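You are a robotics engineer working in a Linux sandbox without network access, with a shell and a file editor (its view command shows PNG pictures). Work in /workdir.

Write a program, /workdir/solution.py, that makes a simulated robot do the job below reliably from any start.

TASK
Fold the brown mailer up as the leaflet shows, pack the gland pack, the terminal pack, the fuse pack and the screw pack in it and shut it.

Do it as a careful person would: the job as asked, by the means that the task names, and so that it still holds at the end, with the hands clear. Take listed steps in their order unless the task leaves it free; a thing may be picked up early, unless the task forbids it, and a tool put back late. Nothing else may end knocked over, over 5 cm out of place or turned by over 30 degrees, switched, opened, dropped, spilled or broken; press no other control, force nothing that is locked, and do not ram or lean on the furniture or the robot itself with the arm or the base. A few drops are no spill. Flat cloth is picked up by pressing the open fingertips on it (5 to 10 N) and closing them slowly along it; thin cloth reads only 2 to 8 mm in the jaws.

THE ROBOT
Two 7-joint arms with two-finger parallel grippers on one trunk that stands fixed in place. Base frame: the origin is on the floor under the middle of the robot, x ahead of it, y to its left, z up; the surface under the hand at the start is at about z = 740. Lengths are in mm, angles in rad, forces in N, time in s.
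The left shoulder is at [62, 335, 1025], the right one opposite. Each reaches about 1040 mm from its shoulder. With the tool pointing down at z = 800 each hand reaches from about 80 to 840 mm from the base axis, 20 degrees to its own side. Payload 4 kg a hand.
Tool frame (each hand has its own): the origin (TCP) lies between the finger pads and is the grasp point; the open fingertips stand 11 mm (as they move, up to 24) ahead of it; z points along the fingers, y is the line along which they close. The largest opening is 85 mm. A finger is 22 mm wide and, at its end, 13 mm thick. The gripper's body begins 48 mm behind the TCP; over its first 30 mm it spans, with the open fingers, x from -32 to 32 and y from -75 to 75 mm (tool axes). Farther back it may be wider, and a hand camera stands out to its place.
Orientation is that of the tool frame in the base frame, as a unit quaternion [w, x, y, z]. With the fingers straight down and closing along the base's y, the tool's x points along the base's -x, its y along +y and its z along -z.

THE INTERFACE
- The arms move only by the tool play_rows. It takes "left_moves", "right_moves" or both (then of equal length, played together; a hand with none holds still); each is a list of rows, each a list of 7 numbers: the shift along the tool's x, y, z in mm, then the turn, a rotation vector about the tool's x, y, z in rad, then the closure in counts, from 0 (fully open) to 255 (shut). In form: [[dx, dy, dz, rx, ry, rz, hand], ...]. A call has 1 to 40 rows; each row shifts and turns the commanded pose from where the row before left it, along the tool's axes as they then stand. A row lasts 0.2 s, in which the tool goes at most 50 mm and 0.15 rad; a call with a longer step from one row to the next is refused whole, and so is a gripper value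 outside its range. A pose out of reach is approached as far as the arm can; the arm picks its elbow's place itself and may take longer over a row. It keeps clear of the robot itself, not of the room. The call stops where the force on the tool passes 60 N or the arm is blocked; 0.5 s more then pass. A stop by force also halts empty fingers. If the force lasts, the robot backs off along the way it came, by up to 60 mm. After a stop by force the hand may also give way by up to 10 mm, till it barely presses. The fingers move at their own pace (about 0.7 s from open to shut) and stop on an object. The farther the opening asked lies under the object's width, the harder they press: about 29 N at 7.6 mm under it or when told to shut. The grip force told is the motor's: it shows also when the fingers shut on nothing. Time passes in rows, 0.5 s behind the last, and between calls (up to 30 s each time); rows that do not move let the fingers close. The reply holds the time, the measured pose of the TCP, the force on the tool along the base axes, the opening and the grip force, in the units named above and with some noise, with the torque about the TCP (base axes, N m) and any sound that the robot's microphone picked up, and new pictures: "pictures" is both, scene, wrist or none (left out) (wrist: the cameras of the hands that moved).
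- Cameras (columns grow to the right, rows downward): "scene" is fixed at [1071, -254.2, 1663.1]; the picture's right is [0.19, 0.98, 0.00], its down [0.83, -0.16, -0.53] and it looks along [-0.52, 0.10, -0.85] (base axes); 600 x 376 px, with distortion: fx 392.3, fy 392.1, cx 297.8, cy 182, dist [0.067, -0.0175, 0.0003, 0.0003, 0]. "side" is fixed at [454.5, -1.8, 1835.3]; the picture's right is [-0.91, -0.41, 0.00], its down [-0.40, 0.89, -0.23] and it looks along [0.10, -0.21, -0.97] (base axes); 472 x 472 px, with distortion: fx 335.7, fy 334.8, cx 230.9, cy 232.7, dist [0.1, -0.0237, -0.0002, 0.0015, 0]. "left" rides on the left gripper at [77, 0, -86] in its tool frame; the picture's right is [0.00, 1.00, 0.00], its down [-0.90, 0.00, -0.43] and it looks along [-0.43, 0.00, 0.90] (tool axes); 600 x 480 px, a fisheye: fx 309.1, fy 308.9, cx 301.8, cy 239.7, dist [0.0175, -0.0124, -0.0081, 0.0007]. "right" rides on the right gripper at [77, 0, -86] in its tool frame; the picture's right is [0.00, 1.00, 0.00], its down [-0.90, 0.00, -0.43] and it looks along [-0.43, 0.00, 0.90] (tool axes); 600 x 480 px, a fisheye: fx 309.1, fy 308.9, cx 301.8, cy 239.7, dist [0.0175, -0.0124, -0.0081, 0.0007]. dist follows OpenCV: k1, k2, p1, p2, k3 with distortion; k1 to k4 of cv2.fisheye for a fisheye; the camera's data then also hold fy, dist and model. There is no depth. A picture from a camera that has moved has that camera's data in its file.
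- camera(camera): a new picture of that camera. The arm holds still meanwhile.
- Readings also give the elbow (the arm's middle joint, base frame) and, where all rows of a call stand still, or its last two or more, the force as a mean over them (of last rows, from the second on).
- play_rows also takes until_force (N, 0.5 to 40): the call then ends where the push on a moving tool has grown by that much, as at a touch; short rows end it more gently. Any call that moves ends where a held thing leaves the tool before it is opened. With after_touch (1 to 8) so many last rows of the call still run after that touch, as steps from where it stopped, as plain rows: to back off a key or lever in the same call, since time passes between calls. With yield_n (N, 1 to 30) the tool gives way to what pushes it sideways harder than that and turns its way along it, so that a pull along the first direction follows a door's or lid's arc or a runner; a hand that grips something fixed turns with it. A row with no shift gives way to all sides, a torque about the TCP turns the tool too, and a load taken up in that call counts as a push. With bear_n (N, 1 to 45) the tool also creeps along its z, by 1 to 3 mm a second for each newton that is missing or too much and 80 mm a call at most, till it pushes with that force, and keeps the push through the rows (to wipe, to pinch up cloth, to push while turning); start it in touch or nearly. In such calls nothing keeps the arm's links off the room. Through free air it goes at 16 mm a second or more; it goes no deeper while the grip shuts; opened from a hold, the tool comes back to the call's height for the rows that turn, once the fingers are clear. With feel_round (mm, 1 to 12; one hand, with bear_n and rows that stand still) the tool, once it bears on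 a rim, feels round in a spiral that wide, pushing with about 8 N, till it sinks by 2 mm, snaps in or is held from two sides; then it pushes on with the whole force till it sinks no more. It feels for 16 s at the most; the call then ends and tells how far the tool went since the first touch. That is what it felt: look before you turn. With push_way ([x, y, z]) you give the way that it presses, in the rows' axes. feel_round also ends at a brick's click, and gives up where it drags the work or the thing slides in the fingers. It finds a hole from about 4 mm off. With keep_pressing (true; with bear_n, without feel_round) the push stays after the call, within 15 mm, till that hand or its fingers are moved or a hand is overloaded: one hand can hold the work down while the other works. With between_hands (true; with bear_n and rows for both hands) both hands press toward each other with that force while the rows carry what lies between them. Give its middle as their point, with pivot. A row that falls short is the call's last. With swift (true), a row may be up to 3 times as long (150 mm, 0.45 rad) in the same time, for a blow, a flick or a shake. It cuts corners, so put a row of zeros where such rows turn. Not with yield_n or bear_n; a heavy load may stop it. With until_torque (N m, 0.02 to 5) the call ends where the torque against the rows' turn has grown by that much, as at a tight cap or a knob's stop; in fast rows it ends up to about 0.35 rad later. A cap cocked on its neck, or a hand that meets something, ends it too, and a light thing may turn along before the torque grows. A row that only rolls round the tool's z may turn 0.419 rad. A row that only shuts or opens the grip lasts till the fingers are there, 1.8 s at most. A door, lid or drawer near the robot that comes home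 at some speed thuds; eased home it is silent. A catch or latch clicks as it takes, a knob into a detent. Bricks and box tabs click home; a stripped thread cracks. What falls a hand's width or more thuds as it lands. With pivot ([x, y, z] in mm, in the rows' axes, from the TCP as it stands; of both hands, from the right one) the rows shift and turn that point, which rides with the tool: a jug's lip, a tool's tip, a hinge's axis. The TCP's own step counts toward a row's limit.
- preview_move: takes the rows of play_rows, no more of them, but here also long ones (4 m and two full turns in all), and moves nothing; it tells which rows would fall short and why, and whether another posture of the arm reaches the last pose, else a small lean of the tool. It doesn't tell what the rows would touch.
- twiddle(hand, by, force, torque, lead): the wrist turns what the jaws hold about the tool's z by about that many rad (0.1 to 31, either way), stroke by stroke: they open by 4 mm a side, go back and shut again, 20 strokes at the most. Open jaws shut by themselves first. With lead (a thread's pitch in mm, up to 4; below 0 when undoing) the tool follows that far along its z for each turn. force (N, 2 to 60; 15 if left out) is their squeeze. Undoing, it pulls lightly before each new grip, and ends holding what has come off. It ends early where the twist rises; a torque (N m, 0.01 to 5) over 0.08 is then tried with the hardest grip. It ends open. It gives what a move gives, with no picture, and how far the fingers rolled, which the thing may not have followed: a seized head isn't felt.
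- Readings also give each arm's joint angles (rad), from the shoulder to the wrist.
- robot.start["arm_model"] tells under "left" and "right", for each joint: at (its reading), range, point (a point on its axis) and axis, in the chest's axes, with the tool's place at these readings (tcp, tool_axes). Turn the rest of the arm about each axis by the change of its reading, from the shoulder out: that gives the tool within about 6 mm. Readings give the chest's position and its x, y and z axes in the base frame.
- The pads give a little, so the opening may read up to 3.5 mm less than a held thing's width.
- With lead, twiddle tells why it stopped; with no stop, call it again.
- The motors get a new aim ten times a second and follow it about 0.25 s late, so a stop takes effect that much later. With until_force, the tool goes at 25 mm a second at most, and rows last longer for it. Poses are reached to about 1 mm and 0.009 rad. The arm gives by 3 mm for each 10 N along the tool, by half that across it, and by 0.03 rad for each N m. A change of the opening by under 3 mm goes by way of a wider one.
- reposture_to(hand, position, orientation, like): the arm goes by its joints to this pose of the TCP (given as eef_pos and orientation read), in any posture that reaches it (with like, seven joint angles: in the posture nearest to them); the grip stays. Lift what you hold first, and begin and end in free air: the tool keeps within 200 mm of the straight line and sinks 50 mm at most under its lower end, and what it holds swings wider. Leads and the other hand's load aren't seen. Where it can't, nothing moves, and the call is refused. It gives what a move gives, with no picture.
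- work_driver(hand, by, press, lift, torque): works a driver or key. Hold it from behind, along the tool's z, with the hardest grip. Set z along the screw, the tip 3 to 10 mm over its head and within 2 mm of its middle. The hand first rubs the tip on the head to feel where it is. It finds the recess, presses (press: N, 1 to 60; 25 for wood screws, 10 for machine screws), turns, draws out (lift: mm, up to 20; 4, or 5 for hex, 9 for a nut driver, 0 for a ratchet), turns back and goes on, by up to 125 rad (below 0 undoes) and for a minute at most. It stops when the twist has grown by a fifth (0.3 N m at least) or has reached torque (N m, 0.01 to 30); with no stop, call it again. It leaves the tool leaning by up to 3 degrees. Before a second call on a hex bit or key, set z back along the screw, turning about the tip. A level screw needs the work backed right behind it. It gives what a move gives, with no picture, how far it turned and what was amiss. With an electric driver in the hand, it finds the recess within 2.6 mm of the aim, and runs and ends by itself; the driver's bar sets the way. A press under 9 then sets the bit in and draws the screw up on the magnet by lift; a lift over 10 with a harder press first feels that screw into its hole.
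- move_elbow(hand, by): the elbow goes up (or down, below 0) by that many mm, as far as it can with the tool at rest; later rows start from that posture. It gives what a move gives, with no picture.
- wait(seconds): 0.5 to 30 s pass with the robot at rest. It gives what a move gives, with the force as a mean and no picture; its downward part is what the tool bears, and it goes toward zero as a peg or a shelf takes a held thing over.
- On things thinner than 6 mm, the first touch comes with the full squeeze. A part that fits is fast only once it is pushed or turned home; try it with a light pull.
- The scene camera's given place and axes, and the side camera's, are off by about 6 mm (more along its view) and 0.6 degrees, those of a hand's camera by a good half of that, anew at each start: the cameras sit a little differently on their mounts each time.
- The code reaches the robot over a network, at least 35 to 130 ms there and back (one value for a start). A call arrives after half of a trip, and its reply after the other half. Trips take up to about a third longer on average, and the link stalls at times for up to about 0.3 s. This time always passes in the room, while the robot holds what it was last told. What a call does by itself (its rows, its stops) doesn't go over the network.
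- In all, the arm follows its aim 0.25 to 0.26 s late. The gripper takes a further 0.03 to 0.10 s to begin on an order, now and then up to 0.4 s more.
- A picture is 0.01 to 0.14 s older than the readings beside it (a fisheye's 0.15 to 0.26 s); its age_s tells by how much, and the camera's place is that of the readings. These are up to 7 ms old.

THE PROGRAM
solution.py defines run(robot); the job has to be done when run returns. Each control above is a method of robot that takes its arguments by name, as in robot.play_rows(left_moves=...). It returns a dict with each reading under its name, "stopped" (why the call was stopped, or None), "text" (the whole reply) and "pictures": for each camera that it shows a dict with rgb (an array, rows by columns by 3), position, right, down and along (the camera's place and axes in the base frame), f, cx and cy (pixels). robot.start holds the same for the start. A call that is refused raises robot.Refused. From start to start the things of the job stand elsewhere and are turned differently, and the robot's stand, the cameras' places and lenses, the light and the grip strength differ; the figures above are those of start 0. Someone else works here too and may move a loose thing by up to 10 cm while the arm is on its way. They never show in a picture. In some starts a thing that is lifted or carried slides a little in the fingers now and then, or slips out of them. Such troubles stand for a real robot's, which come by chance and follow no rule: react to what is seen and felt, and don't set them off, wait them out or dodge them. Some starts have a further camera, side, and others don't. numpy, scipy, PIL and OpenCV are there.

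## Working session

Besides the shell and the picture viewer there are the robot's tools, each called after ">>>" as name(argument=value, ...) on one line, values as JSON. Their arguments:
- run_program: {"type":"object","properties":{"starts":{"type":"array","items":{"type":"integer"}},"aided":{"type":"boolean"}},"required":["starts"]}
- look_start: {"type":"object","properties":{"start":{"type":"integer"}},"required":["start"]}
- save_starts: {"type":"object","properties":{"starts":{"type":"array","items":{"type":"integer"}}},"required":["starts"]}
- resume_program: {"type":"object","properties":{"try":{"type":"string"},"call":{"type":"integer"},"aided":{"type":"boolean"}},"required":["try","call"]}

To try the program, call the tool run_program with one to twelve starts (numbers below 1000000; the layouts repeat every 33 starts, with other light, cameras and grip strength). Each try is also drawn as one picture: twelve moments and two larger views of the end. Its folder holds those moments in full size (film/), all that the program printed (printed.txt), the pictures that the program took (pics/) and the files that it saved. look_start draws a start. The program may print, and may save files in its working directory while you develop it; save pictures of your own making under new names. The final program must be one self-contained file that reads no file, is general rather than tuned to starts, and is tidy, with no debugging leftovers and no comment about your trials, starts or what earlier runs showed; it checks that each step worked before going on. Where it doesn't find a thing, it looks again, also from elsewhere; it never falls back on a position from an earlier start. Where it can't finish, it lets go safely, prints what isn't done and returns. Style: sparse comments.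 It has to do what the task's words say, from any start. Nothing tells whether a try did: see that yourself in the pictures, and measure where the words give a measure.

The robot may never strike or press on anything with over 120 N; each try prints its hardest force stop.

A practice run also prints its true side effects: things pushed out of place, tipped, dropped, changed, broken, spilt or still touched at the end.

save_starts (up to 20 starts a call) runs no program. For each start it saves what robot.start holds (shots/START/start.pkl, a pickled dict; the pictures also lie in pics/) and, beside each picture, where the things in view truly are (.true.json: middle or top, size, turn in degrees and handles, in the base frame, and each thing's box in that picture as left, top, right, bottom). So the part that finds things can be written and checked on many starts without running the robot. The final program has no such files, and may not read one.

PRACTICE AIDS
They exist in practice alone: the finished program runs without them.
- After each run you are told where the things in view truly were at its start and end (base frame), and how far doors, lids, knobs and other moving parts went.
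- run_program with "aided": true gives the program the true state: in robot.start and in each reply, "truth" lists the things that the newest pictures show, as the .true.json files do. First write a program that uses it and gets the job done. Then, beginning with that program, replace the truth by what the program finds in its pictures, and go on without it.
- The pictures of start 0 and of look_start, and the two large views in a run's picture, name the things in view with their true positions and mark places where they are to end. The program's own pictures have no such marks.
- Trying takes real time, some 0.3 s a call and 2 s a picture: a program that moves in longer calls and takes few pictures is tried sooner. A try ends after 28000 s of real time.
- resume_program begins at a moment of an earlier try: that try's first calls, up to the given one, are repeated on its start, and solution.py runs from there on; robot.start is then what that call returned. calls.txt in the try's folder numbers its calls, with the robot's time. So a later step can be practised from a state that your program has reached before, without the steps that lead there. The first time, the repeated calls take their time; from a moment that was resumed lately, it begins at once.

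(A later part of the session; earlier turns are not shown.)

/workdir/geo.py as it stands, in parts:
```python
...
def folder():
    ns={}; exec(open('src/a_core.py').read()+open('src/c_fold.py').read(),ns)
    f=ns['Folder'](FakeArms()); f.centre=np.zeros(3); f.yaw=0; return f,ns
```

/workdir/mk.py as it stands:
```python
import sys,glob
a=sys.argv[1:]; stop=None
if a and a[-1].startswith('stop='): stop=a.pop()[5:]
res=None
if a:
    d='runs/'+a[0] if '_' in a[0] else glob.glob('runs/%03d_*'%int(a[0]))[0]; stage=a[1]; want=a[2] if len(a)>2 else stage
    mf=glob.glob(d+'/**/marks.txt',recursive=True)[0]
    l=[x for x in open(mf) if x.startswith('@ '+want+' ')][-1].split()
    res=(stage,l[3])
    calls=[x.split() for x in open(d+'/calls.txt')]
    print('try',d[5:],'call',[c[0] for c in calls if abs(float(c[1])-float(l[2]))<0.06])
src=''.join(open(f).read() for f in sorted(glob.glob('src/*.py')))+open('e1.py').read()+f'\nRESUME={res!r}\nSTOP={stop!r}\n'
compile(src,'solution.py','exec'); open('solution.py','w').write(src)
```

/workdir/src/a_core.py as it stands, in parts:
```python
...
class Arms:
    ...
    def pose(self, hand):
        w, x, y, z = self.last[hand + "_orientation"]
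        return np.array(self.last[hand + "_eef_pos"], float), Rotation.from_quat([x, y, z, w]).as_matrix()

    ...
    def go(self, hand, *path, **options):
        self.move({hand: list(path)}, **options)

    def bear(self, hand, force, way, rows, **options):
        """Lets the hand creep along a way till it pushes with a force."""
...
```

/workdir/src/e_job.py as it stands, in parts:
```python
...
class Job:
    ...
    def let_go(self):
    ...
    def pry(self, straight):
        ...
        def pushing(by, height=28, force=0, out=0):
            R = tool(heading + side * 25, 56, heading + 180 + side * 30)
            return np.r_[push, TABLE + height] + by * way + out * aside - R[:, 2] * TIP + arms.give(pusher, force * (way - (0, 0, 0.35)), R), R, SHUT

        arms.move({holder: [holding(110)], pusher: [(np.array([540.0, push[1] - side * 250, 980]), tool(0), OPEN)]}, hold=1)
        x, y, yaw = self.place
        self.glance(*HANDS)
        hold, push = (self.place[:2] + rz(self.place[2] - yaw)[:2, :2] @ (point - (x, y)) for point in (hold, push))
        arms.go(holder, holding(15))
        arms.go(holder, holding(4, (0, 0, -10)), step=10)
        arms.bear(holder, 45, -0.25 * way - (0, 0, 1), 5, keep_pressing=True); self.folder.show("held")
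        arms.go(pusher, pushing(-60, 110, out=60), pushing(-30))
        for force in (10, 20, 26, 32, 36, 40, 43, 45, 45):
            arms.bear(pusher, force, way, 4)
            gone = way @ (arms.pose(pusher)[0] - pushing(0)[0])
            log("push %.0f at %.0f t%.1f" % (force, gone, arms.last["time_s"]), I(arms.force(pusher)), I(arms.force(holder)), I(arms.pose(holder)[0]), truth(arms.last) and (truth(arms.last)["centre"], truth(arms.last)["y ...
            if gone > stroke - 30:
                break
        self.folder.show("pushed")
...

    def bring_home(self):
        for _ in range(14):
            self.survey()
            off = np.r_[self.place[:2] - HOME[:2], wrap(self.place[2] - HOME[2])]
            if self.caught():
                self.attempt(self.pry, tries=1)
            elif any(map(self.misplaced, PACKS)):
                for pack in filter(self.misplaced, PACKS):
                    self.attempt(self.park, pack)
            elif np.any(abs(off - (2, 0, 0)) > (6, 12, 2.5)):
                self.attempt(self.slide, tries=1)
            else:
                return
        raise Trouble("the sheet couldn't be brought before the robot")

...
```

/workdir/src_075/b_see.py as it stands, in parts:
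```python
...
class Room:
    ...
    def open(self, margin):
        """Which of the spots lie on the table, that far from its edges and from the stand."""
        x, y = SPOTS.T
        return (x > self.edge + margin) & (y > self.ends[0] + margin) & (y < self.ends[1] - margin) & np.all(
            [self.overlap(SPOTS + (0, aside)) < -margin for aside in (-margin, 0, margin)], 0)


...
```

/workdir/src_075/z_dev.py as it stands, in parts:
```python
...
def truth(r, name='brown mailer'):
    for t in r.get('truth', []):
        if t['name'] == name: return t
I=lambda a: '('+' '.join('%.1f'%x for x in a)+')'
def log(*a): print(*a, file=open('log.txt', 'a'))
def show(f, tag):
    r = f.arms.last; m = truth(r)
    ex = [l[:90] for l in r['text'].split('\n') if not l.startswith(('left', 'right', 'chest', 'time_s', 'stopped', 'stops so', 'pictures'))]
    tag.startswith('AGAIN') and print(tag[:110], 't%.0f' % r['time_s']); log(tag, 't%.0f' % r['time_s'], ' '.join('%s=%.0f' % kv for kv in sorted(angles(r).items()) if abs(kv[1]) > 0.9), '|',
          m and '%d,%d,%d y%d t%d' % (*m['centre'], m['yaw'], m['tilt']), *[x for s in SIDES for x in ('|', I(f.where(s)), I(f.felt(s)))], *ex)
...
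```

>>> run_program(starts=[27,30,23,1], aided=true)

```text
start 27: the program ran to its end; ended at 128 s after 78 calls; force stops 0; side effects: none; picture: runs/076_start27/film.png
truly, at the start (base frame, mm): brown mailer middle [547.0, -57.0, 743.0], turned -90.0 degrees; gland pack middle [604.0, 294.0, 751.0], turned 175.0 degrees; brown mailer inside top [551.0, -57.0, 745.0], turned -90.0 degrees; terminal pack middle [488.0, -362.0, 750.0], turned -124.0 degrees; fuse pack middle [445.0, 258.0, 749.0], turned 66.0 degrees; screw pack middle [406.0, -283.0, 749.0], turned -104.0 degrees; brown mailer right outer wall middle [548.0, -192.0, 744.0], turned to -0.6 degrees (shut 90.0, open 0.0); brown mailer right wall top middle [548.0, -227.0, 744.0], turned to -0.0 degrees (shut 90.0, open 0.0); brown mailer right front ear middle [453.0, -186.0, 743.0], turned to -0.0 degrees (shut 90.0, open 0.0); brown mailer right inner wall middle [548.0, -261.0, 743.0], turned to -0.0 degrees (shut 90.0, open 0.0); brown mailer right back ear middle [642.0, -185.0, 745.0], turned to -0.0 degrees (shut 90.0, open 0.0); brown mailer front wall middle [452.0, -57.0, 742.0], turned to 0.0 degrees (shut 90.0, open 0.0); brown mailer left front ear middle [452.0, 71.0, 742.0], turned to 0.3 degrees (shut 90.0, open 0.0); brown mailer back wall middle [643.0, -56.0, 744.0], turned to -0.0 degrees (shut 90.0, open 0.0); brown mailer left inner wall middle [546.0, 147.0, 742.0], turned to 0.0 degrees (shut 90.0, open 0.0); brown mailer left wall top middle [546.0, 113.0, 742.0], turned to 0.0 degrees (shut 90.0, open 0.0)
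truly, at the end (base frame, mm): brown mailer middle [563.0, -62.0, 742.0], turned -86.0 degrees; gland pack middle [604.0, 294.0, 751.0], turned 175.0 degrees; brown mailer inside top [567.0, -62.0, 743.0], turned -86.0 degrees; terminal pack middle [488.0, -362.0, 750.0], turned -124.0 degrees; fuse pack middle [445.0, 258.0, 749.0], turned 66.0 degrees; screw pack middle [392.0, -332.0, 749.0], turned -104.0 degrees; brown mailer left inner wall middle [548.0, 141.0, 742.0], turned to 0.0 degrees (shut 90.0, open 0.0); brown mailer left wall top middle [551.0, 107.0, 742.0], turned to 0.0 degrees (shut 90.0, open 0.0); brown mailer right wall top middle [575.0, -232.0, 742.0], turned to -0.0 degrees (shut 90.0, open 0.0); brown mailer right inner wall middle [577.0, -266.0, 742.0], turned to -0.0 degrees (shut 90.0, open 0.0); brown mailer right outer wall middle [572.0, -197.0, 742.0], turned to 0.0 degrees (shut 90.0, open 0.0); brown mailer left outer wall middle [553.0, 72.0, 742.0], turned to 0.0 degrees (shut 90.0, open 0.0); brown mailer right front ear middle [478.0, -197.0, 742.0], turned to 0.0 degrees (shut 90.0, open 0.0); brown mailer left back ear middle [648.0, 73.0, 742.0], turned to 0.0 degrees (shut 90.0, open 0.0); brown mailer left front ear middle [460.0, 59.0, 742.0], turned to 0.3 degrees (shut 90.0, open 0.0); brown mailer right back ear middle [666.0, -184.0, 742.0], turned to 0.1 degrees (shut 90.0, open 0.0)
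truly, parts that move: brown mailer right outer wall turns from 90 (shut) to 0 (open) degrees: -0.6 at the start, -0.6 to 0.4 on the way, 0 at the end; brown mailer right wall top turns from 90 (shut) to 0 (open) degrees: -0 at the start, -0 to -0 on the way, -0 at the end; brown mailer right front ear turns from 90 (shut) to 0 (open) degrees: -0 at the start, -1.2 to -0 on the way, 0 at the end; brown mailer right inner wall turns from 90 (shut) to 0 (open) degrees: -0 at the start, -0 to -0 on the way, -0 at the end; brown mailer right back ear turns from 90 (shut) to 0 (open) degrees: -0 at the start, -0 to 0.1 on the way, 0.1 at the end; brown mailer front wall turns from 90 (shut) to 0 (open) degrees: 0 at the start, -0.1 to 3.8 on the way, -0 at the end; brown mailer left front ear turns from 90 (shut) to 0 (open) degrees: 0.3 at the start, 0.2 to 0.3 on the way, 0.3 at the end; brown mailer back wall turns from 90 (shut) to 0 (open) degrees: -0 at the start, -1.4 to 0.5 on the way, 0.5 at the end
AGAIN the right hand fell short by 15 mm and 0 degrees t54
AGAIN the left hand fell short by 19 mm and 0 degrees t110
caught 2
reached test

start 30: the program ran to its end; ended at 128 s after 79 calls; force stops 0; side effects: none; picture: runs/076_start30/film.png
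truly, at the start (base frame, mm): brown mailer middle [580.0, -104.0, 742.0], turned -107.0 degrees; gland pack middle [351.0, 262.0, 751.0], turned 119.0 degrees; brown mailer inside top [584.0, -105.0, 744.0], turned -107.0 degrees; terminal pack middle [586.0, -457.0, 750.0], turned -147.0 degrees; fuse pack middle [495.0, 255.0, 749.0], turned 150.0 degrees; screw pack middle [395.0, 32.0, 749.0], turned -33.0 degrees; brown mailer left front ear middle [527.0, 47.0, 742.0], turned to 0.2 degrees (shut 90.0, open 0.0); brown mailer left inner wall middle [639.0, 91.0, 742.0], turned to 0.0 degrees (shut 90.0, open 0.0); brown mailer left wall top middle [629.0, 59.0, 742.0], turned to 0.0 degrees (shut 90.0, open 0.0); brown mailer right inner wall middle [520.0, -299.0, 743.0], turned to -0.0 degrees (shut 90.0, open 0.0); brown mailer left outer wall middle [619.0, 25.0, 742.0], turned to 0.1 degrees (shut 90.0, open 0.0); brown mailer right wall top middle [530.0, -266.0, 743.0], turned to -0.0 degrees (shut 90.0, open 0.0); brown mailer right front ear middle [452.0, -199.0, 742.0], turned to -0.0 degrees (shut 90.0, open 0.0); brown mailer right outer wall middle [541.0, -233.0, 743.0], turned to -0.1 degrees (shut 90.0, open 0.0); brown mailer right back ear middle [633.0, -254.0, 743.0], turned to -0.0 degrees (shut 90.0, open 0.0); brown mailer front wall middle [489.0, -76.0, 742.0], turned to 0.0 degrees (shut 90.0, open 0.0)
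truly, at the end (base frame, mm): brown mailer middle [590.0, -100.0, 742.0], turned -106.0 degrees; gland pack middle [351.0, 262.0, 751.0], turned 119.0 degrees; brown mailer inside top [593.0, -101.0, 743.0], turned -106.0 degrees; terminal pack middle [586.0, -457.0, 750.0], turned -147.0 degrees; fuse pack middle [495.0, 255.0, 749.0], turned 150.0 degrees; screw pack middle [395.0, 32.0, 749.0], turned -33.0 degrees; brown mailer right wall top middle [542.0, -263.0, 742.0], turned to -0.0 degrees (shut 90.0, open 0.0); brown mailer right inner wall middle [532.0, -296.0, 742.0], turned to -0.0 degrees (shut 90.0, open 0.0); brown mailer right outer wall middle [552.0, -230.0, 742.0], turned to -0.4 degrees (shut 90.0, open 0.0); brown mailer left front ear middle [535.0, 50.0, 742.0], turned to 0.2 degrees (shut 90.0, open 0.0); brown mailer right back ear middle [644.0, -250.0, 742.0], turned to -0.0 degrees (shut 90.0, open 0.0); brown mailer left inner wall middle [647.0, 96.0, 742.0], turned to 0.0 degrees (shut 90.0, open 0.0); brown mailer left wall top middle [637.0, 63.0, 742.0], turned to 0.0 degrees (shut 90.0, open 0.0); brown mailer left outer wall middle [627.0, 29.0, 742.0], turned to 0.3 degrees (shut 90.0, open 0.0); brown mailer right front ear middle [463.0, -197.0, 742.0], turned to -0.0 degrees (shut 90.0, open 0.0); brown mailer right lid wing middle [740.0, -265.0, 743.0], turned to -0.0 degrees (shut 90.0, open 0.0)
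truly, parts that move: brown mailer left front ear turns from 90 (shut) to 0 (open) degrees: 0.2 at the start, -0.1 to 0.2 on the way, 0.2 at the end; brown mailer left inner wall turns from 90 (shut) to 0 (open) degrees: 0 at the start, 0 to 0 on the way, 0 at the end; brown mailer left wall top turns from 90 (shut) to 0 (open) degrees: 0 at the start, 0 to 0 on the way, 0 at the end; brown mailer right inner wall turns from 90 (shut) to 0 (open) degrees: -0 at the start, -0 to -0 on the way, -0 at the end; brown mailer left outer wall turns from 90 (shut) to 0 (open) degrees: 0.1 at the start, 0.1 to 0.3 on the way, 0.3 at the end; brown mailer right wall top turns from 90 (shut) to 0 (open) degrees: -0 at the start, -0 to -0 on the way, -0 at the end; brown mailer right front ear turns from 90 (shut) to 0 (open) degrees: -0 at the start, -0 to -0 on the way, -0 at the end; brown mailer right outer wall turns from 90 (shut) to 0 (open) degrees: -0.1 at the start, -0.4 to -0.1 on the way, -0.4 at the end
AGAIN the right hand fell short by 20 mm and 0 degrees t58
AGAIN the right hand fell short by 20 mm and 0 degrees t111
caught 2
reached test

start 23: the program ran to its end; ended at 122 s after 79 calls; force stops 0; side effects: none; picture: runs/076_start23/film.png
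truly, at the start (base frame, mm): brown mailer middle [520.0, -58.0, 742.0], turned -71.0 degrees; gland pack middle [565.0, 323.0, 751.0], turned 124.0 degrees; brown mailer inside top [524.0, -57.0, 744.0], turned -71.0 degrees; terminal pack middle [465.0, -302.0, 750.0], turned 41.0 degrees; fuse pack middle [510.0, 239.0, 749.0], turned -21.0 degrees; screw pack middle [619.0, -413.0, 749.0], turned -49.0 degrees; brown mailer left inner wall middle [453.0, 135.0, 742.0], turned to 0.0 degrees (shut 90.0, open 0.0); brown mailer left wall top middle [464.0, 102.0, 742.0], turned to 0.0 degrees (shut 90.0, open 0.0); brown mailer left back ear middle [567.0, 94.0, 742.0], turned to -0.0 degrees (shut 90.0, open 0.0); brown mailer left outer wall middle [476.0, 69.0, 742.0], turned to 0.2 degrees (shut 90.0, open 0.0); brown mailer right front ear middle [473.0, -211.0, 742.0], turned to -0.0 degrees (shut 90.0, open 0.0); brown mailer right outer wall middle [564.0, -186.0, 742.0], turned to -0.6 degrees (shut 90.0, open 0.0); brown mailer right wall top middle [575.0, -219.0, 742.0], turned to -0.0 degrees (shut 90.0, open 0.0); brown mailer left lid wing middle [663.0, 113.0, 743.0], turned to -0.0 degrees (shut 90.0, open 0.0); brown mailer right inner wall middle [587.0, -251.0, 742.0], turned to 0.2 degrees (shut 90.0, open 0.0); brown mailer left front ear middle [389.0, 33.0, 742.0], turned to 0.5 degrees (shut 90.0, open 0.0)
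truly, at the end (base frame, mm): brown mailer middle [524.0, -60.0, 742.0], turned -77.0 degrees; gland pack middle [565.0, 323.0, 751.0], turned 124.0 degrees; brown mailer inside top [528.0, -60.0, 743.0], turned -77.0 degrees; terminal pack middle [465.0, -302.0, 750.0], turned 41.0 degrees; fuse pack middle [510.0, 239.0, 749.0], turned -21.0 degrees; screw pack middle [619.0, -413.0, 749.0], turned -49.0 degrees; brown mailer left inner wall middle [477.0, 138.0, 742.0], turned to 0.3 degrees (shut 90.0, open 0.0); brown mailer left wall top middle [485.0, 105.0, 742.0], turned to 0.0 degrees (shut 90.0, open 0.0); brown mailer right wall top middle [563.0, -226.0, 742.0], turned to 0.0 degrees (shut 90.0, open 0.0); brown mailer right inner wall middle [571.0, -259.0, 742.0], turned to 0.1 degrees (shut 90.0, open 0.0); brown mailer left outer wall middle [493.0, 71.0, 742.0], turned to -0.2 degrees (shut 90.0, open 0.0); brown mailer right outer wall middle [555.0, -192.0, 742.0], turned to 0.3 degrees (shut 90.0, open 0.0); brown mailer right front ear middle [462.0, -207.0, 742.0], turned to 0.4 degrees (shut 90.0, open 0.0); brown mailer left back ear middle [586.0, 86.0, 742.0], turned to 0.1 degrees (shut 90.0, open 0.0); brown mailer left front ear middle [403.0, 43.0, 742.0], turned to 0.2 degrees (shut 90.0, open 0.0); brown mailer right back ear middle [645.0, -164.0, 742.0], turned to 0.4 degrees (shut 90.0, open 0.0)
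truly, parts that move: brown mailer left inner wall turns from 90 (shut) to 0 (open) degrees: 0 at the start, 0 to 0.3 on the way, 0.3 at the end; brown mailer left wall top turns from 90 (shut) to 0 (open) degrees: 0 at the start, 0 to 0.1 on the way, 0 at the end; brown mailer left back ear turns from 90 (shut) to 0 (open) degrees: -0 at the start, -0 to 0.3 on the way, 0.1 at the end; brown mailer left outer wall turns from 90 (shut) to 0 (open) degrees: 0.2 at the start, -0.4 to 0.4 on the way, -0.2 at the end; brown mailer right front ear turns from 90 (shut) to 0 (open) degrees: -0 at the start, -0.5 to 0.4 on the way, 0.4 at the end; brown mailer right outer wall turns from 90 (shut) to 0 (open) degrees: -0.6 at the start, -0.6 to 0.3 on the way, 0.3 at the end; brown mailer right wall top turns from 90 (shut) to 0 (open) degrees: -0 at the start, -0.2 to -0 on the way, 0 at the end; brown mailer left lid wing turns from 90 (shut) to 0 (open) degrees: -0 at the start, -0 to -0 on the way, -0 at the end
AGAIN the left hand fell short by 20 mm and 0 degrees t53
AGAIN the left hand fell short by 21 mm and 0 degrees t106
caught 2
reached test

start 1: the program ran to its end; ended at 99 s after 62 calls; force stops 2, the hardest at 60 N; side effects: none; picture: runs/076_start1/film.png
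truly, at the start (base frame, mm): brown mailer middle [579.0, -134.0, 742.0], turned 13.0 degrees; gland pack middle [462.0, 239.0, 751.0], turned 145.0 degrees; brown mailer inside top [578.0, -130.0, 743.0], turned 13.0 degrees; terminal pack middle [451.0, -379.0, 750.0], turned -73.0 degrees; fuse pack middle [423.0, 353.0, 749.0], turned -137.0 degrees; screw pack middle [493.0, -502.0, 749.0], turned 114.0 degrees; brown mailer left lid wing middle [423.0, 25.0, 742.0], turned to 0.1 degrees (shut 90.0, open 0.0); brown mailer lid middle [536.0, 51.0, 742.0], turned to 0.0 degrees (shut 90.0, open 0.0); brown mailer tuck flap middle [515.0, 138.0, 742.0], turned to 0.0 degrees (shut 90.0, open 0.0); brown mailer left front ear middle [475.0, -255.0, 742.0], turned to -0.2 degrees (shut 90.0, open 0.0); brown mailer left back ear middle [432.0, -72.0, 742.0], turned to 0.1 degrees (shut 90.0, open 0.0); brown mailer back wall middle [557.0, -41.0, 742.0], turned to 0.1 degrees (shut 90.0, open 0.0); brown mailer left outer wall middle [448.0, -165.0, 742.0], turned to -0.0 degrees (shut 90.0, open 0.0); brown mailer left wall top middle [414.0, -173.0, 742.0], turned to 0.1 degrees (shut 90.0, open 0.0); brown mailer left inner wall middle [380.0, -181.0, 742.0], turned to 0.1 degrees (shut 90.0, open 0.0); brown mailer front wall middle [601.0, -227.0, 742.0], turned to -0.3 degrees (shut 90.0, open 0.0)
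truly, at the end (base frame, mm): brown mailer middle [620.0, -148.0, 742.0], turned 16.0 degrees; gland pack middle [462.0, 239.0, 751.0], turned 145.0 degrees; brown mailer inside top [619.0, -144.0, 744.0], turned 16.0 degrees; terminal pack middle [451.0, -379.0, 750.0], turned -73.0 degrees; fuse pack middle [423.0, 353.0, 749.0], turned -137.0 degrees; screw pack middle [493.0, -502.0, 749.0], turned 114.0 degrees; brown mailer tuck flap middle [542.0, 121.0, 742.0], turned to 0.0 degrees (shut 90.0, open 0.0); brown mailer left front ear middle [522.0, -274.0, 742.0], turned to -0.3 degrees (shut 90.0, open 0.0); brown mailer lid middle [567.0, 34.0, 742.0], turned to -0.0 degrees (shut 90.0, open 0.0); brown mailer front wall middle [646.0, -240.0, 743.0], turned to -0.3 degrees (shut 90.0, open 0.0); brown mailer left outer wall middle [490.0, -186.0, 742.0], turned to -0.0 degrees (shut 90.0, open 0.0); brown mailer right lid wing middle [678.0, 67.0, 742.0], turned to 0.4 degrees (shut 90.0, open 0.0); brown mailer left wall top middle [456.0, -195.0, 742.0], turned to 0.0 degrees (shut 90.0, open 0.0); brown mailer left lid wing middle [456.0, 3.0, 742.0], turned to 0.2 degrees (shut 90.0, open 0.0); brown mailer left inner wall middle [423.0, -205.0, 742.0], turned to 0.2 degrees (shut 90.0, open 0.0); brown mailer back wall middle [593.0, -56.0, 742.0], turned to 0.5 degrees (shut 90.0, open 0.0)
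truly, parts that move: brown mailer left lid wing turns from 90 (shut) to 0 (open) degrees: 0.1 at the start, 0.1 to 0.2 on the way, 0.2 at the end; brown mailer lid turns from 90 (shut) to 0 (open) degrees: 0 at the start, -0.1 to 0.1 on the way, -0 at the end; brown mailer tuck flap turns from 90 (shut) to 0 (open) degrees: 0 at the start, 0 to 0 on the way, 0 at the end; brown mailer left front ear turns from 90 (shut) to 0 (open) degrees: -0.2 at the start, -0.3 to 0.2 on the way, -0.3 at the end; brown mailer left back ear turns from 90 (shut) to 0 (open) degrees: 0.1 at the start, 0.1 to 0.3 on the way, 0.3 at the end; brown mailer back wall turns from 90 (shut) to 0 (open) degrees: 0.1 at the start, -0.1 to 0.5 on the way, 0.5 at the end; brown mailer left outer wall turns from 90 (shut) to 0 (open) degrees: -0 at the start, -0.2 to 0.4 on the way, -0 at the end; brown mailer left wall top turns from 90 (shut) to 0 (open) degrees: 0.1 at the start, -1.2 to 0.1 on the way, 0 at the end
AGAIN stopped in row 4 (left hand): the force on the tool passed its limit at 60 N (the readings are from afte t42
AGAIN stopped in row 4 (left hand): the force on the tool passed its limit at 60 N (the readings are from afte t80
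caught 2
reached test
```

```bash
cd /workdir; for s in 27 30 23 1; do echo == $s; grep -E "^push|^held|DEPTH|LEVER|AGAIN|TROUBLE" runs/076_start$s/log.txt | uniq | cut -c1-250; done
```

```text
== 27
DEPTH 64 (787.9 -90.0 1.8) (542.0 -60.0 272.0)
DEPTH 66 (787.9 -90.0 1.8) (542.8 -57.4 270.4)
LEVER (787.9 -90.0 1.8) depth 66 from -61 to 145 score 494 1 (450.7 -199.0) (794.1 -287.9) 125
held t35 B=-1 F=3 | 543,-58,745 y-89 t3 | (146.5 -100.8 4.8) (-7.1 -2.1 28.5) | (-478.6 -18.0 217.6) (-0.2 -0.1 0.2)
push 10 at -15 t39.6 (0.1 -0.1 -0.4) (-3.0 12.5 46.9) (450.1 -202.1 767.9) ([543.0, -58.0, 746.0], -89.0)
push 20 at 5 t41.1 (-2.4 -0.0 0.4) (-2.9 11.8 46.6) (450.0 -202.7 768.0) ([542.0, -58.0, 741.0], -89.0)
push 26 at 11 t42.5 (-17.0 2.1 2.4) (2.3 6.2 43.8) (454.7 -205.8 768.0) ([545.0, -60.0, 741.0], -88.0)
push 32 at 17 t44.0 (-25.9 4.1 4.5) (9.4 0.3 41.0) (459.0 -207.3 767.9) ([548.0, -60.0, 742.0], -87.0)
push 36 at 20 t45.4 (-31.7 5.1 5.4) (13.6 -2.5 40.9) (461.9 -207.7 768.0) ([551.0, -61.0, 742.0], -87.0)
push 40 at 22 t46.9 (-35.3 5.0 7.2) (17.4 -4.3 39.3) (464.1 -208.2 767.9) ([553.0, -61.0, 742.0], -87.0)
push 43 at 25 t48.3 (-38.9 4.6 10.3) (20.3 -5.3 39.1) (466.5 -208.4 767.8) ([555.0, -61.0, 742.0], -87.0)
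push 45 at 27 t49.8 (-41.3 4.2 13.5) (21.9 -5.8 38.1) (466.8 -208.0 767.9) ([556.0, -61.0, 742.0], -87.0)
push 45 at 30 t51.2 (-41.9 5.0 15.2) (22.0 -5.5 38.6) (467.1 -207.7 767.9) ([559.0, -61.0, 742.0], -86.0)
pushed t51  | 559,-61,742 y-86 t0 | (153.7 -82.8 4.6) (6.2 21.8 38.6) | (-228.0 281.6 19.8) (6.5 -41.7 15.2)
AGAIN the right hand fell short by 15 mm and 0 degrees t54  | 556,-61,742 y-87 t0 | (153.3 -86.5 4.8) (3.1 16.5 41.4) | (-312.9 172.6 128.1) (0.2 0.1 -0.1)
DEPTH 51 (814.5 -81.0 3.3) (554.0 -60.0 272.0)
DEPTH 51 (814.5 -81.0 3.3) (554.3 -60.1 272.2)
LEVER (814.5 -81.0 3.3) depth 51 from -58 to 119 score 328 1 (466.8 -204.6) (825.9 -278.7) 125
held t87  | 556,-60,741 y-87 t0 | (146.5 -102.0 4.8) (-9.2 -3.3 31.8) | (-464.1 -61.1 216.4) (0.0 0.0 0.0)
push 10 at -17 t92.1 (-1.0 0.2 -0.1) (-5.3 13.1 46.5) (473.4 -210.7 768.0) ([556.0, -61.0, 741.0], -87.0)
push 20 at -12 t93.6 (-13.3 0.7 1.9) (-0.9 8.6 44.2) (476.4 -213.2 767.7) ([558.0, -63.0, 741.0], -86.0)
push 26 at -7 t95.0 (-21.8 1.8 3.4) (4.9 4.1 42.8) (480.2 -214.6 768.1) ([561.0, -64.0, 742.0], -86.0)
push 32 at -4 t96.5 (-27.6 2.7 4.9) (9.9 0.8 41.4) (483.3 -215.6 767.9) ([563.0, -64.0, 742.0], -85.0)
push 36 at -1 t97.9 (-32.7 3.1 5.6) (14.7 -2.1 40.0) (485.9 -215.8 767.9) ([566.0, -65.0, 742.0], -85.0)
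push 40 at 2 t99.4 (-36.3 2.9 8.0) (17.2 -3.1 39.9) (488.0 -216.1 768.0) ([568.0, -65.0, 742.0], -85.0)
push 43 at 4 t100.8 (-39.4 3.4 11.1) (20.4 -4.3 38.7) (490.4 -216.1 767.8) ([570.0, -65.0, 742.0], -85.0)
push 45 at 8 t102.2 (-41.4 3.2 13.3) (22.2 -4.7 38.1) (491.1 -215.8 767.9) ([573.0, -64.0, 742.0], -85.0)
push 45 at 9 t103.7 (-42.6 3.5 14.5) (22.2 -4.3 38.2) (491.3 -215.6 767.9) ([575.0, -64.0, 742.0], -85.0)
pushed t104  | 575,-64,742 y-85 t0 | (154.3 -83.5 4.6) (6.4 21.7 38.2) | (-224.9 272.7 17.7) (7.6 -42.0 14.5)
AGAIN the left hand fell short by 19 mm and 0 degrees t110  | 563,-62,742 y-86 t0 | (144.5 -106.9 104.8) (0.4 -0.0 -1.4) | (-270.6 -128.5 197.8) (-0.7 0.1 0.2)
DEPTH 51 (821.9 -82.5 4.0) (560.0 -60.0 276.0)
DEPTH 54 (821.9 -82.5 4.0) (563.5 -59.6 275.4)
== 30
DEPTH 53 (854.4 -33.8 -5.2) (584.0 -102.0 252.0)
DEPTH 48 (854.4 -33.8 -5.2) (579.3 -106.1 252.5)
LEVER (854.4 -33.8 -5.2) depth 48 from -221 to -62 score 437 -1 (531.6 52.0) (870.7 145.5) 125
held t34  | 580,-104,742 y-107 t0 | (-458.3 -187.1 216.9) (-0.0 -0.0 -0.1) | (138.7 -104.6 5.0) (-8.1 -2.5 30.9)
push 10 at -12 t39.7 (0.3 -0.2 -0.3) (-6.4 -9.2 47.6) (528.9 61.0 768.1) ([580.0, -103.0, 742.0], -107.0)
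push 20 at 8 t41.1 (-1.6 -0.7 0.2) (-6.0 -8.9 46.9) (529.0 61.2 768.1) ([580.0, -103.0, 742.0], -107.0)
push 26 at 17 t42.5 (-15.5 -2.0 5.6) (-0.4 -4.7 44.2) (533.5 63.9 767.7) ([583.0, -101.0, 742.0], -108.0)
push 32 at 25 t43.9 (-24.1 -3.9 8.0) (6.6 -0.9 42.6) (537.7 65.4 767.9) ([586.0, -100.0, 742.0], -108.0)
push 36 at 33 t45.2 (-29.2 -5.1 9.6) (11.5 1.9 41.3) (540.1 66.1 767.9) ([588.0, -99.0, 742.0], -108.0)
push 40 at 40 t46.6 (-32.9 -6.4 11.6) (15.1 3.6 40.3) (542.7 66.5 767.8) ([591.0, -98.0, 742.0], -108.0)
push 43 at 47 t48.0 (-36.3 -6.8 12.0) (17.9 5.0 39.1) (543.7 66.8 767.8) ([594.0, -98.0, 742.0], -108.0)
push 45 at 55 t49.5 (-37.9 -7.6 12.8) (19.2 4.7 40.9) (545.2 67.1 767.8) ([597.0, -97.0, 742.0], -108.0)
push 45 at 61 t50.8 (-39.2 -7.8 12.8) (20.1 5.3 41.1) (545.4 67.1 767.8) ([598.0, -97.0, 742.0], -108.0)
pushed t51  | 598,-97,742 y-108 t0 | (-347.8 261.4 31.3) (19.2 -35.1 12.8) | (150.8 -89.5 4.5) (11.0 17.6 41.1)
AGAIN the right hand fell short by 20 mm and 0 degrees t58  | 586,-102,742 y-106 t0 | (-378.3 -257.6 196.0) (0.2 0.3 -0.4) | (133.1 -108.3 104.6) (0.2 -0.3 0.1)
DEPTH 41 (875.5 -33.8 -10.7) (584.0 -102.0 252.0)
DEPTH 41 (875.5 -33.8 -10.7) (585.1 -103.5 253.1)
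LEVER (875.5 -33.8 -10.7) depth 41 from -222 to -64 score 407 -1 (535.9 54.1) (905.6 125.4) 124
held t89  | 586,-102,742 y-106 t0 | (-446.9 -181.2 217.4) (-0.1 0.2 -0.1) | (138.9 -102.9 4.8) (-7.5 -3.2 30.4)
push 10 at -12 t93.7 (0.5 -0.0 -0.1) (-5.6 -8.2 46.5) (531.5 53.1 767.9) ([586.0, -101.0, 742.0], -106.0)
push 20 at 7 t95.1 (-3.0 -0.1 0.8) (-5.7 -7.9 46.1) (531.9 53.1 768.0) ([586.0, -101.0, 742.0], -107.0)
push 26 at 15 t96.5 (-16.9 -1.5 6.1) (0.5 -3.8 43.3) (536.7 55.7 768.0) ([589.0, -99.0, 742.0], -107.0)
push 32 at 23 t97.9 (-24.8 -2.5 8.4) (8.0 -0.3 42.2) (541.1 56.8 768.0) ([593.0, -98.0, 742.0], -108.0)
push 36 at 30 t99.3 (-29.9 -3.6 9.3) (12.3 2.1 40.9) (543.5 57.3 767.9) ([595.0, -98.0, 742.0], -108.0)
push 40 at 37 t100.7 (-34.4 -4.2 10.6) (16.4 3.6 39.8) (546.0 57.6 767.8) ([598.0, -98.0, 742.0], -108.0)
push 43 at 43 t102.1 (-37.4 -4.6 11.7) (19.2 4.7 39.2) (547.9 57.5 767.8) ([600.0, -97.0, 742.0], -108.0)
push 45 at 49 t103.5 (-39.4 -5.0 11.8) (21.4 5.1 39.2) (549.0 57.5 767.8) ([602.0, -97.0, 742.0], -108.0)
push 45 at 54 t104.9 (-40.8 -5.5 12.5) (22.0 5.1 39.0) (549.2 57.5 767.8) ([603.0, -97.0, 742.0], -107.0)
pushed t105  | 603,-97,742 y-107 t0 | (-326.1 292.6 27.2) (17.0 -37.5 12.5) | (149.6 -85.9 4.5) (11.2 19.7 39.0)
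AGAIN the right hand fell short by 20 mm and 0 degrees t111  | 590,-100,742 y-106 t0 | (-389.6 -257.8 194.5) (-0.2 -0.1 -0.7) | (134.3 -106.3 104.5) (-0.7 -0.1 -0.3)
DEPTH 38 (891.1 -39.8 -16.0) (590.0 -102.0 252.0)
DEPTH 37 (891.1 -39.8 -16.0) (589.6 -102.5 253.2)
== 23
DEPTH 48 (761.4 -114.0 -13.8) (518.0 -54.0 288.0)
DEPTH 49 (761.4 -114.0 -13.8) (518.1 -53.3 287.8)
LEVER (761.4 -114.0 -13.8) depth 50 from -19 to 188 score 618 1 (461.2 -210.2) (714.2 -306.3) 125
held t31  | 509,-52,742 y-75 t1 | (134.9 -111.2 4.9) (-5.2 0.5 30.0) | (-495.4 -109.2 219.1) (0.1 0.1 0.0)
push 10 at -12 t36.0 (0.2 -0.2 -0.5) (-1.7 8.7 47.0) (445.4 -207.4 767.9) ([510.0, -52.0, 742.0], -75.0)
push 20 at 10 t37.3 (-0.2 0.2 -0.2) (-1.4 8.3 46.5) (445.5 -207.6 767.9) ([510.0, -53.0, 743.0], -75.0)
push 26 at 20 t38.7 (-13.1 3.4 5.9) (1.8 5.2 44.6) (449.0 -209.8 768.0) ([512.0, -54.0, 742.0], -74.0)
push 32 at 28 t40.0 (-23.3 7.0 10.9) (8.0 -0.9 42.6) (452.7 -211.2 768.0) ([515.0, -56.0, 742.0], -74.0)
push 36 at 34 t41.4 (-29.1 8.4 12.8) (12.1 -3.3 40.9) (455.6 -212.3 767.9) ([518.0, -57.0, 742.0], -74.0)
push 40 at 39 t42.8 (-33.2 9.7 15.5) (15.7 -5.5 40.1) (457.7 -213.1 767.8) ([520.0, -57.0, 742.0], -73.0)
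push 43 at 46 t44.1 (-36.3 10.6 16.0) (18.3 -7.2 39.4) (459.0 -213.1 767.9) ([523.0, -58.0, 742.0], -73.0)
push 45 at 53 t45.5 (-36.6 12.1 16.6) (19.5 -8.4 39.0) (459.7 -212.9 767.8) ([526.0, -59.0, 742.0], -73.0)
push 45 at 58 t46.8 (-39.9 12.4 17.6) (20.3 -8.1 39.3) (460.2 -213.1 767.8) ([528.0, -60.0, 742.0], -73.0)
pushed t47  | 528,-60,742 y-73 t1 | (146.3 -97.9 4.5) (13.2 17.4 39.3) | (-325.2 162.9 31.4) (22.7 -35.1 17.6)
AGAIN the left hand fell short by 20 mm and 0 degrees t53  | 520,-56,742 y-76 t0 | (128.4 -116.4 104.1) (0.2 -0.2 -0.5) | (-262.6 -133.4 196.7) (0.3 -0.4 -0.3)
DEPTH 51 (767.1 -137.2 -10.2) (518.0 -60.0 284.0)
DEPTH 48 (767.1 -137.2 -10.2) (515.6 -58.8 284.8)
LEVER (767.1 -137.2 -10.2) depth 48 from -8 to 207 score 649 1 (450.8 -212.5) (732.0 -332.1) 125
held t83  | 520,-60,742 y-76 t1 | (135.0 -112.3 5.0) (-6.8 -0.9 29.8) | (-514.2 -109.3 216.3) (0.3 -0.0 0.2)
push 10 at -13 t88.4 (0.1 0.2 -0.4) (-2.5 8.4 46.0) (448.4 -213.8 768.0) ([521.0, -61.0, 742.0], -76.0)
push 20 at 5 t89.7 (-2.8 0.7 0.9) (-2.3 7.8 46.0) (448.5 -214.0 768.0) ([521.0, -61.0, 742.0], -76.0)
push 26 at 12 t91.1 (-17.4 4.8 6.5) (2.5 3.2 42.9) (452.5 -216.4 768.0) ([523.0, -63.0, 742.0], -75.0)
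push 32 at 19 t92.4 (-24.2 7.6 9.3) (8.1 -1.5 41.5) (457.0 -218.6 767.7) ([526.0, -65.0, 742.0], -75.0)
push 36 at 24 t93.8 (-30.6 9.0 12.2) (12.0 -4.7 41.2) (459.0 -219.3 767.8) ([528.0, -66.0, 742.0], -75.0)
push 40 at 28 t95.1 (-33.9 10.7 13.5) (15.5 -7.1 39.5) (461.1 -219.6 768.0) ([530.0, -66.0, 742.0], -75.0)
push 43 at 33 t96.5 (-37.0 11.8 14.4) (18.2 -8.8 39.3) (463.1 -220.2 767.9) ([532.0, -67.0, 742.0], -75.0)
push 45 at 40 t97.8 (-37.9 12.9 14.1) (20.1 -9.5 38.4) (463.8 -220.1 768.0) ([535.0, -67.0, 742.0], -75.0)
push 45 at 48 t99.2 (-36.7 12.6 13.5) (19.6 -9.3 38.6) (463.8 -220.1 768.0) ([536.0, -68.0, 742.0], -75.0)
pushed t99  | 536,-68,742 y-75 t0 | (146.6 -98.5 4.7) (13.9 16.7 38.6) | (-339.4 183.8 31.1) (21.2 -32.4 13.5)
AGAIN the left hand fell short by 21 mm and 0 degrees t106  | 524,-60,742 y-77 t0 | (130.4 -116.4 103.3) (-0.6 -0.2 -0.8) | (-257.3 -134.1 194.1) (0.4 -0.5 -0.8)
DEPTH 48 (779.5 -146.2 -7.5) (524.0 -60.0 284.0)
DEPTH 48 (779.5 -146.2 -7.5) (524.0 -61.1 284.0)
== 1
DEPTH 39 (779.6 -18.8 9.5) (596.0 -138.0 16.0)
DEPTH 37 (779.6 -18.8 9.5) (593.9 -136.5 14.8)
LEVER (779.6 -18.8 9.5) depth 37 from -127 to -6 score 391 1 (378.3 -158.3) (791.5 -89.8) 125
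held t35 lIW=1 lWT=-1 | 594,-140,742 y15 t0 | (-220.4 27.2 5.0) (1.3 10.2 32.3) | (106.0 -179.8 216.7) (-0.0 0.0 -0.1)
push 10 at -16 t39.0 (0.2 0.2 -0.4) (-1.8 13.5 46.2) (379.2 -164.5 767.9) ([594.0, -143.0, 742.0], 15.0)
push 20 at 3 t40.3 (-5.2 -1.5 2.2) (-0.8 12.7 45.1) (379.6 -164.9 768.2) ([595.0, -143.0, 742.0], 15.0)
AGAIN stopped in row 4 (left hand): the force on the tool passed its limit at 60 N (the readings are from after the stop); the commanded pose is now the measured one t42 rOW=1 | 600,-143,742 y16 t0 | (-215.6 23.7 5.8) (5.0 9.0 43.5) | (-214.6 0.9 32.
DEPTH 51 (792.5 -22.5 5.5) (614.0 -144.0 16.0)
DEPTH 51 (792.5 -22.5 5.5) (614.5 -145.9 17.1)
LEVER (792.5 -22.5 5.5) depth 51 from -129 to -2 score 389 1 (551.9 -123.3) (799.4 -94.2) 125
held t75  | 614,-151,742 y18 t0 | (-61.8 32.7 5.0) (0.9 6.4 28.2) | (132.8 -160.9 216.0) (-0.2 -0.1 0.1)
push 10 at -14 t79.0 (0.3 0.1 -0.0) (-1.2 9.9 46.8) (550.0 -133.4 768.1) ([615.0, -153.0, 742.0], 18.0)
AGAIN stopped in row 4 (left hand): the force on the tool passed its limit at 60 N (the readings are from after the stop); the commanded pose is now the measured one t80 rOW=1 | 615,-153,742 y18 t0 | (-61.3 31.1 5.8) (2.3 9.7 46.3) | (-197.4 -5.6 25.
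DEPTH 60 (802.0 -30.0 2.0) (626.0 -150.0 16.0)
DEPTH 58 (802.0 -30.0 2.0) (624.4 -148.4 16.2)
```

```bash
cd /workdir; python3 - <<'E'
p='src/e_job.py'; s=open(p).read()
a=s.index('        arms.bear(holder, 45'); b=s.index('    def bring_home')
s=s[:a]+'''        arms.bear(holder, 45, (0, 0, -1), 5, keep_pressing=True); self.folder.show("held")
        arms.go(pusher, pushing(-60, 110, out=60), pushing(-25))
        for force in (15, 25, 32, 38, *[45] * 14):
            arms.bear(pusher, force, way + (0, 0, 0.1), 6)
            gone = way @ (arms.pose(pusher)[0] - pushing(0)[0])
            log("push %.0f at %.0f t%.1f" % (force, gone, arms.last["time_s"]), I(arms.force(pusher)), I(arms.force(holder)), I(arms.pose(holder)[0]), truth(arms.last) and (truth(arms.last)["centre"], truth(arms.last)["yaw"]))
            if gone > stroke - 15:
                break
        self.folder.show("pushed")
        self.let_go()

'''+s[b:]
open(p,'w').write(s)
E
python3 mk.py
```

```text
(no output)
```

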